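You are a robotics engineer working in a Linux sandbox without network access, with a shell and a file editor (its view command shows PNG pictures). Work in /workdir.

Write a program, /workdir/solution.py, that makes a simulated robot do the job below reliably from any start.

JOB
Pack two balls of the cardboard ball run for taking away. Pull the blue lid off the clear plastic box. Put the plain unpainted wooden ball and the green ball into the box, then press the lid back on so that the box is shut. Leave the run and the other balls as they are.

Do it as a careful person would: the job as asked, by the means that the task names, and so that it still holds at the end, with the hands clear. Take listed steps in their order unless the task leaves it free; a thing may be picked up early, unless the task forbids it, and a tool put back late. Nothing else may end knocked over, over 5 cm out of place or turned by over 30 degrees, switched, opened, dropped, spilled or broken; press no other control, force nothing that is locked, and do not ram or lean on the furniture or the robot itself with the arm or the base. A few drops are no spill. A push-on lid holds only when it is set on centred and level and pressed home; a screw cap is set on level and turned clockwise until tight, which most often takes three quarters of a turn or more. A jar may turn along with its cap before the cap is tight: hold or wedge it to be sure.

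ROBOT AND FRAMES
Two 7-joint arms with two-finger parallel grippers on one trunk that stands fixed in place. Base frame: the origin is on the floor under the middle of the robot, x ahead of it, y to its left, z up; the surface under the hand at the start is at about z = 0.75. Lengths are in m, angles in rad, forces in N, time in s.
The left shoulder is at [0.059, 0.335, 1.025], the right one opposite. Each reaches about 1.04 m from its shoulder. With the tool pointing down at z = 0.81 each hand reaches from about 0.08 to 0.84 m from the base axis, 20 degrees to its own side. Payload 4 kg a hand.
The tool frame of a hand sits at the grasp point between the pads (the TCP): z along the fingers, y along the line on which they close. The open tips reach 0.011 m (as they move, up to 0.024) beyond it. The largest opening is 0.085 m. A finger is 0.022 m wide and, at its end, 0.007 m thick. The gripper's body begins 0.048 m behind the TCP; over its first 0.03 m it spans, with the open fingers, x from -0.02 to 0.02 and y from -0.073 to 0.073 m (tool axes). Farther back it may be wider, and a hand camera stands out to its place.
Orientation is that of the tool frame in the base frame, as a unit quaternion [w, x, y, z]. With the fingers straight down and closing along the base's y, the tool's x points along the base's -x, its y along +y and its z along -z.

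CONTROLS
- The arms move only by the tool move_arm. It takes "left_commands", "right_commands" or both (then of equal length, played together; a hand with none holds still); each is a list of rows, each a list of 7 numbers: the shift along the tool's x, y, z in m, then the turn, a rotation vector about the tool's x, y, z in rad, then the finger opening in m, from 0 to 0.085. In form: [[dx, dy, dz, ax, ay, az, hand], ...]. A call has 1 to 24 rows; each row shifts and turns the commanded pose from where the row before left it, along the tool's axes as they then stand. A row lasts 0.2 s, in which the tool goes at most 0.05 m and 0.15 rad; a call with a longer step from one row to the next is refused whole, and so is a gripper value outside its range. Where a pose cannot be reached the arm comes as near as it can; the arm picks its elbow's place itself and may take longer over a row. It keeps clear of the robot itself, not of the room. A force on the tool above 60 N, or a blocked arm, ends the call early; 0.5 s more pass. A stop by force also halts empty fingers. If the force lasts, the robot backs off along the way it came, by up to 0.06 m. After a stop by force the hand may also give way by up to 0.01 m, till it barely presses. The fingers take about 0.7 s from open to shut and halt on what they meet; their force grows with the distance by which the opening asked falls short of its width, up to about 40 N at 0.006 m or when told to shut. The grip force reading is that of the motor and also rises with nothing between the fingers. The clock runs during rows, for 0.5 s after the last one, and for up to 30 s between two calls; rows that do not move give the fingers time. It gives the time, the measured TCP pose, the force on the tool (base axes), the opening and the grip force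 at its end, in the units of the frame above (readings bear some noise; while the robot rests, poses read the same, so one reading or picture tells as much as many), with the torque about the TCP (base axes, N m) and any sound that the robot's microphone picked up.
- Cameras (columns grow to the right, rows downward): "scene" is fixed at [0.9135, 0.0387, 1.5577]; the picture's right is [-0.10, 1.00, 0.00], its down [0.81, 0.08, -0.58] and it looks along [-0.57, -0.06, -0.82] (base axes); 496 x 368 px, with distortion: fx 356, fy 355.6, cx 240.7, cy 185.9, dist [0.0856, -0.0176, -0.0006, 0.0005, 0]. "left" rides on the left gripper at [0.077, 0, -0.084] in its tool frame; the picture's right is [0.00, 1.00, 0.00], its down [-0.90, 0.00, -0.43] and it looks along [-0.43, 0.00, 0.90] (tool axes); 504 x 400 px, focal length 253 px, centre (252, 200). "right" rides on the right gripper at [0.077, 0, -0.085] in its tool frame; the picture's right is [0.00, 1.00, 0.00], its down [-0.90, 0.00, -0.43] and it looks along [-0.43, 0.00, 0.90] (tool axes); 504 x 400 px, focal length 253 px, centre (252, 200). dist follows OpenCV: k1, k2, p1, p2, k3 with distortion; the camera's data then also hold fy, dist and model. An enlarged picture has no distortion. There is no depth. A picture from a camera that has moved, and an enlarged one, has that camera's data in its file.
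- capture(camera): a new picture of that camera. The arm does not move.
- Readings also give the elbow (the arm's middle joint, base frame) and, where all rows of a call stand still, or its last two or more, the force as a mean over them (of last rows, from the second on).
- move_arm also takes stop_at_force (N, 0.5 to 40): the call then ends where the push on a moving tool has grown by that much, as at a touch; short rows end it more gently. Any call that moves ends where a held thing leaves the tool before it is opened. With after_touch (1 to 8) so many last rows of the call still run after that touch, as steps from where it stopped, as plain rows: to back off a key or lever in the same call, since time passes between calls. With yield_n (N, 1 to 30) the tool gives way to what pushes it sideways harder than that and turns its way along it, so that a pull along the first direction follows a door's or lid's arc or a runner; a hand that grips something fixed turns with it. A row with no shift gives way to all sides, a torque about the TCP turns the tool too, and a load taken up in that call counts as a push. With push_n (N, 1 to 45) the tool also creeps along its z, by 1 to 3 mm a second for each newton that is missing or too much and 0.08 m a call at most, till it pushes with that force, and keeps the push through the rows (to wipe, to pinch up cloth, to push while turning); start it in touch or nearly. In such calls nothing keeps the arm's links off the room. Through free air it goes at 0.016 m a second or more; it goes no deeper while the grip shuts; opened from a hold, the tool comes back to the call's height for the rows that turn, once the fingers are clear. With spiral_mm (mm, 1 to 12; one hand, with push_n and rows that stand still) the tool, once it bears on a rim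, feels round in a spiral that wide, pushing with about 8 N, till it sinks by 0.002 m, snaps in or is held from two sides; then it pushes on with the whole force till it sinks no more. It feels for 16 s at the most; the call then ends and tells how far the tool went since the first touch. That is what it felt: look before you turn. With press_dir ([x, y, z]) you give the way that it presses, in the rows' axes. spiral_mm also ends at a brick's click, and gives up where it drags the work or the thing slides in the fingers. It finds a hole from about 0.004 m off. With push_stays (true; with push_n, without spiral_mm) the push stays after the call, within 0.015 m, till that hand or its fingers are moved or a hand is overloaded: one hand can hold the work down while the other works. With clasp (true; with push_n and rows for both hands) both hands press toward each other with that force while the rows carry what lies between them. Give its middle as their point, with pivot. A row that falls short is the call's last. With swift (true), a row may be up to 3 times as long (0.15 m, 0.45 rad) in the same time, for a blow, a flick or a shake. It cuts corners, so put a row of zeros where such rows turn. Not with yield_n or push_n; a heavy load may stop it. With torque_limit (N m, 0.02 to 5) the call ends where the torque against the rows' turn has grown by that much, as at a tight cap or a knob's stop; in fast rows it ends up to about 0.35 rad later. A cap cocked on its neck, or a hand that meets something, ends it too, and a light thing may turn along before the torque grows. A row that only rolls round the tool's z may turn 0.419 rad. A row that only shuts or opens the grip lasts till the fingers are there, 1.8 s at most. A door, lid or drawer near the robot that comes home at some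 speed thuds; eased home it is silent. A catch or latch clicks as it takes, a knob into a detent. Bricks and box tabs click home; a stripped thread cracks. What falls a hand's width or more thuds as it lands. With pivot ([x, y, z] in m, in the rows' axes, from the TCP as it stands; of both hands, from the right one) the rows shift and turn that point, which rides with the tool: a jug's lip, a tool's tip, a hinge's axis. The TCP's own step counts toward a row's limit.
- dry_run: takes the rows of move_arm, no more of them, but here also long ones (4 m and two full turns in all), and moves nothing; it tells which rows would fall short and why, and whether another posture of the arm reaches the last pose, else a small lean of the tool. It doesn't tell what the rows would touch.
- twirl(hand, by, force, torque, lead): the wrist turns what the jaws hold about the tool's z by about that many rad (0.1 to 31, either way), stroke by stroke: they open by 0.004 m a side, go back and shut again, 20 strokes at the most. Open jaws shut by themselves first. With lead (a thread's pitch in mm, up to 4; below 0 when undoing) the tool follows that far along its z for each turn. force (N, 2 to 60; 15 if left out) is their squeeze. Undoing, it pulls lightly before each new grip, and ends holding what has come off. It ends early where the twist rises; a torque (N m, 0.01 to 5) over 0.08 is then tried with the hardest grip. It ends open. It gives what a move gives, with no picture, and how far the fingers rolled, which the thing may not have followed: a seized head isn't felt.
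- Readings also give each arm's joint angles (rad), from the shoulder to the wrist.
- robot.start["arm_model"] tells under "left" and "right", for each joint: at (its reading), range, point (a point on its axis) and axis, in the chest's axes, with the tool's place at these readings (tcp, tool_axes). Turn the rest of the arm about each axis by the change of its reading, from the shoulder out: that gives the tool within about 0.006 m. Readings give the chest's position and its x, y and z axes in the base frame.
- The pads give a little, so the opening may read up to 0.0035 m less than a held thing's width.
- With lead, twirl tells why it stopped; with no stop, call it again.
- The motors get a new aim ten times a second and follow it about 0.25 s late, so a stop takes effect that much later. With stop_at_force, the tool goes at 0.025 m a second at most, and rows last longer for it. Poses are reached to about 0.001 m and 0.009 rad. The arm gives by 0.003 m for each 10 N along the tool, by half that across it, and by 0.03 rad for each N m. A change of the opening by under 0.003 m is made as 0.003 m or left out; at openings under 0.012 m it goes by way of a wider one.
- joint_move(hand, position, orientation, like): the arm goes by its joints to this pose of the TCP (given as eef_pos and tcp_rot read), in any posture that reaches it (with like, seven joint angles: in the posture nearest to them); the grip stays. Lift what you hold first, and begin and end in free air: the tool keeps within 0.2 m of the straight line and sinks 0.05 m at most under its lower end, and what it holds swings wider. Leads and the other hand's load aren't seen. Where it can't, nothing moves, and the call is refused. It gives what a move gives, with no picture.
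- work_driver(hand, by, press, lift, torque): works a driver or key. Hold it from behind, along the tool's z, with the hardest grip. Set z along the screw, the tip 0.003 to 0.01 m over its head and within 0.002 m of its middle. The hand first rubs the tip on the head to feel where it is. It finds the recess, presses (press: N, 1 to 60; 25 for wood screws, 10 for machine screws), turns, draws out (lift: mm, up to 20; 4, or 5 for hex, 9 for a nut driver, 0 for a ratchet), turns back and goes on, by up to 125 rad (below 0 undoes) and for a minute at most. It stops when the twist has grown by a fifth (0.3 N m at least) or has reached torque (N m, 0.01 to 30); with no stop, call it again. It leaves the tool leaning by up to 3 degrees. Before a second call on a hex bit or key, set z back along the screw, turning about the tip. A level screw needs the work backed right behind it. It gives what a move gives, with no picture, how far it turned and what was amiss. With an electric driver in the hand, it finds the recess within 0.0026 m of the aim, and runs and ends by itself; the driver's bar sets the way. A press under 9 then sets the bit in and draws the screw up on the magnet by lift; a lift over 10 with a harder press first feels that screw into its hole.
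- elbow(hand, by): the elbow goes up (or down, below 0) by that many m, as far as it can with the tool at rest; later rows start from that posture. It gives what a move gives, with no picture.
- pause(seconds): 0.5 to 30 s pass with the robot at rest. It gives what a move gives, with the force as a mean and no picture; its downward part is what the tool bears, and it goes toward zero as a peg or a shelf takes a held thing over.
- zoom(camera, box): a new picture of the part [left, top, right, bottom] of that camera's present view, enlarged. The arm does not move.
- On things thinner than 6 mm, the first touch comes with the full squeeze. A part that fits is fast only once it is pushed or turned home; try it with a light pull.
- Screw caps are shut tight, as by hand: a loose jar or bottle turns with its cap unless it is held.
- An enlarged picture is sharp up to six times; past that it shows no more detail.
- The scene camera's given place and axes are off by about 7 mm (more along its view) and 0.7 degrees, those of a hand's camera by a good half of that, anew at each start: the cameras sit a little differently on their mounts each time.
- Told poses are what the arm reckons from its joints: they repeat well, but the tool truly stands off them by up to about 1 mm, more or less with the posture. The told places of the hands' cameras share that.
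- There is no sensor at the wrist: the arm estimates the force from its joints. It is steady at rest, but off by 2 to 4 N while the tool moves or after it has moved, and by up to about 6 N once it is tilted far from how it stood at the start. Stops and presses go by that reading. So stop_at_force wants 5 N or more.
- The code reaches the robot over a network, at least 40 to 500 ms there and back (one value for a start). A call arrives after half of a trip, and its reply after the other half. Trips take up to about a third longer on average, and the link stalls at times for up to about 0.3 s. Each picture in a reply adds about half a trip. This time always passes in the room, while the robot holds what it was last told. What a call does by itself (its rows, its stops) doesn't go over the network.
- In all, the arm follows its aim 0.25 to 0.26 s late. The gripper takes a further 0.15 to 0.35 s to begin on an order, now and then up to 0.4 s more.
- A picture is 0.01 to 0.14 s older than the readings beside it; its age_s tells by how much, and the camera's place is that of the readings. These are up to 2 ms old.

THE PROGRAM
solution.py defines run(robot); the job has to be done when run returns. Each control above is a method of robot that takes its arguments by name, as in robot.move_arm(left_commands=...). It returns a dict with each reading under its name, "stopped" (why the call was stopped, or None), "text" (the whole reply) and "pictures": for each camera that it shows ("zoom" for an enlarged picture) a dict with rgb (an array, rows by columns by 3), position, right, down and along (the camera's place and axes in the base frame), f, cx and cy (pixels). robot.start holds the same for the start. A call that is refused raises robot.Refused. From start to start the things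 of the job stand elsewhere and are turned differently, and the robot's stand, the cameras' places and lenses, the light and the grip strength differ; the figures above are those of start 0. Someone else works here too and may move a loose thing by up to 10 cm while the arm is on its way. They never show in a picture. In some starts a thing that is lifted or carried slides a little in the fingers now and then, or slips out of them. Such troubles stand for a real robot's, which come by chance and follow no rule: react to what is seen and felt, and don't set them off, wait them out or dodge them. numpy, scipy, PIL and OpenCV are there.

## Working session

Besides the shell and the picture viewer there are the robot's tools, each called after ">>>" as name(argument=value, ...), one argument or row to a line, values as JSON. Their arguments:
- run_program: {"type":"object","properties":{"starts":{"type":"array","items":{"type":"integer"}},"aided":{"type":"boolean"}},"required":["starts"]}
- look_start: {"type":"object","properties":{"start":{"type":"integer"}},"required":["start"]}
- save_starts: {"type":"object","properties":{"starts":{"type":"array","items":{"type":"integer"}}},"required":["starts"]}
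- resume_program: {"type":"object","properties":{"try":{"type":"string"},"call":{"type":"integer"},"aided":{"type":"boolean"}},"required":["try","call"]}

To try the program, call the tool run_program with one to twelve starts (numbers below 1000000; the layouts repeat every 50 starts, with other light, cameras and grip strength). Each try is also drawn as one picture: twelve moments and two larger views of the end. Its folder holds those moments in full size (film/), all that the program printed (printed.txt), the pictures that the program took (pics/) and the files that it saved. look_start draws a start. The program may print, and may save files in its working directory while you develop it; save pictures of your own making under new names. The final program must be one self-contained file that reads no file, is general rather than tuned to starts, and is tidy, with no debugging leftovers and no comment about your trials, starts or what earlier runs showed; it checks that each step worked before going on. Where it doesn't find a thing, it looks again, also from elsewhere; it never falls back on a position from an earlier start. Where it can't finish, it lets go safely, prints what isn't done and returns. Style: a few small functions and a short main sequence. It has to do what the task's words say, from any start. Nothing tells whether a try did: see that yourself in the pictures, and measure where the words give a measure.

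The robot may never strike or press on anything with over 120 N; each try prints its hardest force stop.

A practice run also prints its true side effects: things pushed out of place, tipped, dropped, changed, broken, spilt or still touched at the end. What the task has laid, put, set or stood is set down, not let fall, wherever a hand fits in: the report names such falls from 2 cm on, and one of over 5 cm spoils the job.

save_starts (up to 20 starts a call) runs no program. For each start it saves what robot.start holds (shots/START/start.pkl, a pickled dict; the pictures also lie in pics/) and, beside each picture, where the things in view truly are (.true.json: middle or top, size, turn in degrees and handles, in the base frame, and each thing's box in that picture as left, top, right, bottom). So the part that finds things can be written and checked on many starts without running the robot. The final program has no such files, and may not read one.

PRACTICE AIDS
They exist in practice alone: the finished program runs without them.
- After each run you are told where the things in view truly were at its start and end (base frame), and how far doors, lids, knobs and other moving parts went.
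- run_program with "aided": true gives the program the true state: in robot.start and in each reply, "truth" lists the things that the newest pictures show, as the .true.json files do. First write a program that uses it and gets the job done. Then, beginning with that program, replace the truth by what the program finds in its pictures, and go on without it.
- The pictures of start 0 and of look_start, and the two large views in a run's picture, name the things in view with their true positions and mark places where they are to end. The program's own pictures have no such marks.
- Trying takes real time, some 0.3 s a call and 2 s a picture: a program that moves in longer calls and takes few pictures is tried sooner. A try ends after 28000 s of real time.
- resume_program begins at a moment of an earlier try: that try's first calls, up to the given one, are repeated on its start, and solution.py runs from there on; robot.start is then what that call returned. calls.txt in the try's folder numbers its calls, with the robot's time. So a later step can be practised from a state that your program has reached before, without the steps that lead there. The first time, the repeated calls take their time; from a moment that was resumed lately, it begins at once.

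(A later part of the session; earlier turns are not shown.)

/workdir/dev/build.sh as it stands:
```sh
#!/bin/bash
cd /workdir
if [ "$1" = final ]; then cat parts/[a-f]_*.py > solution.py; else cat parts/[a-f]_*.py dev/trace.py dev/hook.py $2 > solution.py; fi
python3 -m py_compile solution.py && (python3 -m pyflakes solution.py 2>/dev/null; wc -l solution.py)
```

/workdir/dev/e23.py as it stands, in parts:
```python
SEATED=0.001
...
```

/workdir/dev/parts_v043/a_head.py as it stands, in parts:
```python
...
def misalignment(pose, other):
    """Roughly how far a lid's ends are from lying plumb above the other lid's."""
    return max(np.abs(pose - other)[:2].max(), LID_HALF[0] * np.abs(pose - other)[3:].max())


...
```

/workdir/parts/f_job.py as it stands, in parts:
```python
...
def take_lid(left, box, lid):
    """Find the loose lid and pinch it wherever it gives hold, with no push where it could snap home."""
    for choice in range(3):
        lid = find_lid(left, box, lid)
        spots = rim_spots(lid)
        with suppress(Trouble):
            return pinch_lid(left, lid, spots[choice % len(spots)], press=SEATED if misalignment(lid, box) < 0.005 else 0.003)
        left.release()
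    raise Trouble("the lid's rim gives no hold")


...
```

>>> run_program(
  starts=[77,73,76],
  aided=true,
)

```text
start 77: the program ran to its end; ended at 499 s after 401 calls; force stops 0; side effects: stock box is still touched; picture: runs/047_start77/film.png
truly, at the start (base frame, m): stock box middle [0.45, -0.15, 0.78], turned -90.0 degrees; wooden ball middle [0.724, -0.043, 0.778], turned -90.0 degrees; green ball middle [0.541, -0.058, 0.759], turned -31.0 degrees; space key middle [0.625, 0.254, 0.854], slid to -0.0 (shut 0.0, open 0.002); left arrow key middle [0.661, 0.203, 0.854], slid to -0.0 (shut 0.0, open 0.002); alt key middle [0.589, 0.306, 0.854], slid to -0.0 (shut 0.0, open 0.002); up arrow key middle [0.673, 0.186, 0.854], slid to -0.0 (shut 0.0, open 0.002); fn key middle [0.577, 0.323, 0.854], slid to -0.0 (shut 0.0, open 0.002); down arrow key middle [0.684, 0.169, 0.854], slid to -0.0 (shut 0.0, open 0.002); B key middle [0.642, 0.269, 0.854], slid to -0.0 (shut 0.0, open 0.002); N key middle [0.652, 0.256, 0.854], slid to -0.0 (shut 0.0, open 0.002); M key middle [0.661, 0.242, 0.854], slid to -0.0 (shut 0.0, open 0.002); ctrl key middle [0.565, 0.34, 0.854], slid to -0.0 (shut 0.0, open 0.002); C key middle [0.623, 0.296, 0.854], slid to -0.0 (shut 0.0, open 0.002); comma key middle [0.671, 0.228, 0.854], slid to -0.0 (shut 0.0, open 0.002); X key middle [0.613, 0.31, 0.854], slid to -0.0 (shut 0.0, open 0.002)
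truly, at the end (base frame, m): stock box middle [0.451, -0.149, 0.78], turned -90.0 degrees; wooden ball middle [0.724, -0.043, 0.778], turned -90.0 degrees; green ball middle [0.541, -0.058, 0.759], turned -31.0 degrees; lid middle [0.45, -0.15, 0.819], turned -91.0 degrees; right arrow key middle [0.696, 0.152, 0.854], slid to -0.0 (shut 0.0, open 0.002); carrying handle middle [0.627, 0.192, 0.793], turned to 0.0 degrees (shut 0.0, open 90.0); up arrow key middle [0.673, 0.186, 0.854], slid to -0.0 (shut 0.0, open 0.002); left arrow key middle [0.661, 0.203, 0.854], slid to -0.0 (shut 0.0, open 0.002); craft stick middle [0.495, -0.55, 0.751], turned -78.0 degrees; right shift key middle [0.708, 0.175, 0.854], slid to -0.0 (shut 0.0, open 0.002); slash key middle [0.69, 0.201, 0.854], slid to -0.0 (shut 0.0, open 0.002); full stop key middle [0.68, 0.215, 0.854], slid to -0.0 (shut 0.0, open 0.002); space key middle [0.625, 0.254, 0.854], slid to -0.0 (shut 0.0, open 0.002); cardboard ball run middle [0.807, -0.269, 0.855], turned -90.0 degrees; comma key middle [0.671, 0.228, 0.854], slid to -0.0 (shut 0.0, open 0.002); M key middle [0.661, 0.242, 0.854], slid to -0.0 (shut 0.0, open 0.002)
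truly, parts that move: space key slides from 0 (shut) to 2 (open) mm: -0 at the start, -0 to -0 on the way, -0 at the end; left arrow key slides from 0 (shut) to 2 (open) mm: -0 at the start, -0 to -0 on the way, -0 at the end; alt key slides from 0 (shut) to 2 (open) mm: -0 at the start, -0 to -0 on the way, -0 at the end; up arrow key slides from 0 (shut) to 2 (open) mm: -0 at the start, -0 to -0 on the way, -0 at the end; fn key slides from 0 (shut) to 2 (open) mm: -0 at the start, -0 to -0 on the way, -0 at the end; down arrow key slides from 0 (shut) to 2 (open) mm: -0 at the start, -0 to -0 on the way, -0 at the end; B key slides from 0 (shut) to 2 (open) mm: -0 at the start, -0 to -0 on the way, -0 at the end; N key slides from 0 (shut) to 2 (open) mm: -0 at the start, -0 to -0 on the way, -0 at the end
0.0 .(-2.7|1) .(-2.6|-1) .(-3.0|2) .(-2.5|-1) .(-2.2|-0) .(-2.1|-2) .(-2.5|-2) .(-3.1|0)
-0.0007 .(-2.9|-1) .(-2.0|-2) .(-2.7|-1) .(-2.4|-2) .(-1.7|0) .(-3.0|-0) .(-2.7|0) .(-2.5|-1)
-0.0014 .(-1.7|-2) .(-1.9|-2) .(-2.2|-0) .(-1.6|-2) .(-1.0|-8) .(-2.1|-0) .(-1.6|-1) .(-2.1|-2)

start 73: the program ran to its end; ended at 626 s after 394 calls; force stops 0; side effects: stock box is still touched; picture: runs/047_start73/film.png
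truly, at the start (base frame, m): stock box middle [0.45, -0.05, 0.78], turned -90.0 degrees; wooden ball middle [0.724, 0.057, 0.778], turned -90.0 degrees; green ball middle [0.468, 0.327, 0.759], turned 119.0 degrees; lid middle [0.45, -0.05, 0.809], turned -90.0 degrees; alt key middle [0.589, 0.406, 0.854], slid to -0.0 (shut 0.0, open 0.002); space key middle [0.625, 0.354, 0.854], slid to -0.0 (shut 0.0, open 0.002); fn key middle [0.577, 0.423, 0.854], slid to -0.0 (shut 0.0, open 0.002); ctrl key middle [0.565, 0.44, 0.854], slid to -0.0 (shut 0.0, open 0.002); left arrow key middle [0.661, 0.303, 0.854], slid to -0.0 (shut 0.0, open 0.002); C key middle [0.623, 0.396, 0.854], slid to -0.0 (shut 0.0, open 0.002); V key middle [0.633, 0.383, 0.854], slid to -0.0 (shut 0.0, open 0.002); X key middle [0.613, 0.41, 0.854], slid to -0.0 (shut 0.0, open 0.002); B key middle [0.642, 0.369, 0.854], slid to -0.0 (shut 0.0, open 0.002); Z key middle [0.604, 0.424, 0.854], slid to -0.0 (shut 0.0, open 0.002); up arrow key middle [0.673, 0.286, 0.854], slid to -0.0 (shut 0.0, open 0.002); N key middle [0.652, 0.356, 0.854], slid to -0.0 (shut 0.0, open 0.002)
truly, at the end (base frame, m): stock box middle [0.45, -0.05, 0.78], turned -90.0 degrees; wooden ball middle [0.724, 0.057, 0.778], turned -90.0 degrees; green ball middle [0.468, 0.327, 0.759], turned 119.0 degrees; lid middle [0.45, -0.05, 0.811], turned -90.0 degrees; right arrow key middle [0.696, 0.252, 0.854], slid to -0.0 (shut 0.0, open 0.002); carrying handle middle [0.627, 0.292, 0.793], turned to 0.0 degrees (shut 0.0, open 90.0); down arrow key middle [0.685, 0.269, 0.854], slid to -0.0 (shut 0.0, open 0.002); up arrow key middle [0.673, 0.286, 0.854], slid to -0.0 (shut 0.0, open 0.002); left arrow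 key middle [0.661, 0.303, 0.854], slid to -0.0 (shut 0.0, open 0.002); craft stick middle [0.495, -0.45, 0.751], turned -78.0 degrees; right shift key middle [0.708, 0.275, 0.854], slid to -0.0 (shut 0.0, open 0.002); slash key middle [0.69, 0.301, 0.854], slid to -0.0 (shut 0.0, open 0.002); full stop key middle [0.68, 0.315, 0.854], slid to -0.0 (shut 0.0, open 0.002); space key middle [0.625, 0.354, 0.854], slid to -0.0 (shut 0.0, open 0.002); cardboard ball run middle [0.807, -0.169, 0.855], turned -90.0 degrees; comma key middle [0.671, 0.328, 0.854], slid to -0.0 (shut 0.0, open 0.002)
truly, parts that move: alt key slides from 0 (shut) to 2 (open) mm: -0 at the start, -0 to -0 on the way, -0 at the end; space key slides from 0 (shut) to 2 (open) mm: -0 at the start, -0 to -0 on the way, -0 at the end; fn key slides from 0 (shut) to 2 (open) mm: -0 at the start, -0 to -0 on the way, -0 at the end; ctrl key slides from 0 (shut) to 2 (open) mm: -0 at the start, -0 to -0 on the way, -0 at the end; left arrow key slides from 0 (shut) to 2 (open) mm: -0 at the start, -0 to -0 on the way, -0 at the end; C key slides from 0 (shut) to 2 (open) mm: -0 at the start, -0 to -0 on the way, -0 at the end; V key slides from 0 (shut) to 2 (open) mm: -0 at the start, -0 to -0 on the way, -0 at the end; X key slides from 0 (shut) to 2 (open) mm: -0 at the start, -0 to -0 on the way, -0 at the end
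0.0 .(-2.6|1) .(-2.7|0) S T .(-2.8|2) .(-3.0|2) .(-2.9|2) .(-2.1|-13)
-0.0007 .(-2.1|1) .(-2.2|1) .(-2.3|1) .(-2.1|1) .(-1.9|2) .(-2.9|2) .(-3.3|-1) T
-0.0014 .(-0.8|-10) .(-2.3|2) .(-2.4|2) .(-2.3|1) .(-1.5|-1) .(-2.2|-6) .(-3.7|-0) .(-0.9|-8)

start 76: the program ran to its end; ended at 594 s after 426 calls; force stops 0; side effects: stock box is still touched; picture: runs/047_start76/film.png
truly, at the start (base frame, m): stock box middle [0.45, -0.15, 0.78], turned -90.0 degrees; wooden ball middle [0.724, -0.043, 0.778], turned -90.0 degrees; green ball middle [0.545, -0.056, 0.759], turned 139.0 degrees; lid middle [0.45, -0.15, 0.809], turned -90.0 degrees; left arrow key middle [0.661, 0.203, 0.854], slid to -0.0 (shut 0.0, open 0.002); up arrow key middle [0.673, 0.186, 0.854], slid to -0.0 (shut 0.0, open 0.002); down arrow key middle [0.684, 0.169, 0.854], slid to -0.0 (shut 0.0, open 0.002); space key middle [0.625, 0.254, 0.854], slid to -0.0 (shut 0.0, open 0.002); right arrow key middle [0.696, 0.152, 0.854], slid to -0.0 (shut 0.0, open 0.002); comma key middle [0.671, 0.228, 0.854], slid to -0.0 (shut 0.0, open 0.002); full stop key middle [0.68, 0.215, 0.854], slid to -0.0 (shut 0.0, open 0.002); M key middle [0.661, 0.242, 0.854], slid to -0.0 (shut 0.0, open 0.002); slash key middle [0.69, 0.201, 0.854], slid to -0.0 (shut 0.0, open 0.002); N key middle [0.652, 0.256, 0.854], slid to -0.0 (shut 0.0, open 0.002); carrying handle middle [0.627, 0.192, 0.793], turned to 0.0 degrees (shut 0.0, open 90.0); alt key middle [0.589, 0.306, 0.854], slid to -0.0 (shut 0.0, open 0.002)
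truly, at the end (base frame, m): stock box middle [0.45, -0.15, 0.78], turned -90.0 degrees; wooden ball middle [0.724, -0.043, 0.778], turned -90.0 degrees; green ball middle [0.545, -0.056, 0.759], turned 139.0 degrees; lid middle [0.45, -0.15, 0.811], turned -90.0 degrees; right arrow key middle [0.696, 0.152, 0.854], slid to -0.0 (shut 0.0, open 0.002); carrying handle middle [0.627, 0.192, 0.793], turned to 0.0 degrees (shut 0.0, open 90.0); down arrow key middle [0.684, 0.169, 0.854], slid to -0.0 (shut 0.0, open 0.002); up arrow key middle [0.673, 0.186, 0.854], slid to -0.0 (shut 0.0, open 0.002); left arrow key middle [0.661, 0.203, 0.854], slid to -0.0 (shut 0.0, open 0.002); craft stick middle [0.495, -0.55, 0.751], turned -78.0 degrees; right shift key middle [0.708, 0.175, 0.854], slid to -0.0 (shut 0.0, open 0.002); slash key middle [0.69, 0.201, 0.854], slid to -0.0 (shut 0.0, open 0.002); full stop key middle [0.68, 0.215, 0.854], slid to -0.0 (shut 0.0, open 0.002); space key middle [0.625, 0.254, 0.854], slid to -0.0 (shut 0.0, open 0.002); cardboard ball run middle [0.807, -0.269, 0.855], turned -90.0 degrees; comma key middle [0.671, 0.228, 0.854], slid to -0.0 (shut 0.0, open 0.002)
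truly, parts that move: left arrow key slides from 0 (shut) to 2 (open) mm: -0 at the start, -0 to -0 on the way, -0 at the end; up arrow key slides from 0 (shut) to 2 (open) mm: -0 at the start, -0 to -0 on the way, -0 at the end; down arrow key slides from 0 (shut) to 2 (open) mm: -0 at the start, -0 to -0 on the way, -0 at the end; space key slides from 0 (shut) to 2 (open) mm: -0 at the start, -0 to -0 on the way, -0 at the end; right arrow key slides from 0 (shut) to 2 (open) mm: -0 at the start, -0 to -0 on the way, -0 at the end; comma key slides from 0 (shut) to 2 (open) mm: -0 at the start, -0 to -0 on the way, -0 at the end; full stop key slides from 0 (shut) to 2 (open) mm: -0 at the start, -0 to -0 on the way, -0 at the end; M key slides from 0 (shut) to 2 (open) mm: -0 at the start, -0 to -0 on the way, -0 at the end
0.0 .(-2.7|-2) .(-3.2|1) .(-3.1|1) .(-3.6|2) S .(-2.6|0) .(-3.4|0) .(-3.3|1)
-0.0007 .(-3.2|9) .(-2.2|-0) .(-2.9|0) .(-3.3|0) .(-2.9|1) .(-1.9|0) .(-2.3|1) .(-3.4|0)
-0.0014 .(-1.8|13) .(-1.9|0) .(-2.2|-0) .(-2.6|1) .(-2.1|0) .(-0.7|-19) .(-2.3|0) .(-2.9|2)
```

```bash
cd /workdir; grep -n "PINCH\|lost\|left the\|slip" runs/047_start73/trace.txt | cut -c1-220; grep -n "w=0.000\|w=0.00[0-9]" runs/047_start73/trace.txt | cut -c1-200 | head
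```

```text
254:  #183 t=296.1 l [0.4502, 0.0287, 0.8437] F=[0, -2, 0] w=0.0000 {'stop_at_force': 6} row 7 (left hand): the held thing left the tool; the commanded pose is now the  
430:PINCH miss [0.08 0.  ] [ 0.821  0.    -0.   ]  did not get hold
530:  #378 t=600.8 l [0.4492, 0.0294, 0.8432] F=[0, -1, 1] w=0.0000 {'stop_at_force': 6} row 8 (left hand): the held thing left the tool; the commanded pose is now the  
254:  #183 t=296.1 l [0.4502, 0.0287, 0.8437] F=[0, -2, 0] w=0.0000 {'stop_at_force': 6} row 7 (left hand): the held thing left the tool; the commanded pose is now the  
429:  #306 t=484.1 l [0.4514, 0.0287, 0.8455] F=[-1, 0, 0] w=0.0000   
530:  #378 t=600.8 l [0.4492, 0.0294, 0.8432] F=[0, -1, 1] w=0.0000 {'stop_at_force': 6} row 8 (left hand): the held thing left the tool; the commanded pose is now the  
```

```bash
cd /workdir; python3 - <<'E'
p='parts/f_job.py'; s=open(p).read()
s=s.replace("press=SEATED if misalignment(lid, box) < 0.005 else 0.003)","press=0 if misalignment(lid, box) < 0.005 else 0.003)")
open(p,'w').write(s)
E
sed -n '/^def pinch_lid/,/^def latched/p' parts/f_job.py; dev/build.sh dev; cat dev/sum.py
```

```text
def pinch_lid(left, lid, spot, press=0.003):
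    """Pinch the rim and give the lid's pose in the fingers, which right a lid taken at its high side."""
    righting = np.clip(lid[3], -0.45, 0.45) if lid[3] * np.sign(spot[1]) > ASKEW else 0
    held = lid - [0, 0, 0, righting, 0, 0]
    inner_foot = [spot[0], spot[1] - np.sign(righting) * RIM_WIDTH / 2, -RIM_HEIGHT]
    held[:3] += on_lid(lid, inner_foot) - on_lid(held, inner_foot)
    position = on_lid(held, [*spot, TIP - RIM_HEIGHT])
    axes = lid_axes(held) @ pointing_down(np.pi if spot[1] else np.pi / 2)
    left.opening = NARROW
    left.travel(position - 0.012 * axes[:, 2], axes, within=0.001)
    left.feel(position + (0.001 if righting else press) * axes[:, 2], axes)
    left.grip(RIM_WIDTH, "the lid's rim")
    return held


def take_lid(left, box, lid):
    """Find the loose lid and pinch it wherever it gives hold, with no push where it could snap home."""
    for choice in range(3):
        lid = find_lid(left, box, lid)
        spots = rim_spots(lid)
        with suppress(Trouble):
            return pinch_lid(left, lid, spots[choice % len(spots)], press=0 if misalignment(lid, box) < 0.005 else 0.003)
        left.release()
    raise Trouble("the lid's rim gives no hold")


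def latched(left):
854 solution.py
import sys,glob,re,json,numpy as np
for d in sys.argv[1:]:
    t=open(d+'/trace.txt').read().splitlines()
    sc={'w':[],'g':[]}
    for l in t:
        m=re.match(r'\s+fit_ball (\w).* ([\d.]+)$',l)
        if m: sc[m[1]].append(m[2][1:])
    print(d,'W',*sc['w'],'G',*sc['g'])
    for l in t:
        if not l.startswith(' ') or ' J=' in l or 'fell short' in l or 'heard' in l: print('   ',re.sub(r"F=\[.*?\] |\{.*?\}",'',l.strip())[:150])
    mis=[l for l in t if 'misalignment' in l]
    if mis: print('   last',mis[-1].strip()[:100],'| n mis',len(mis))
```

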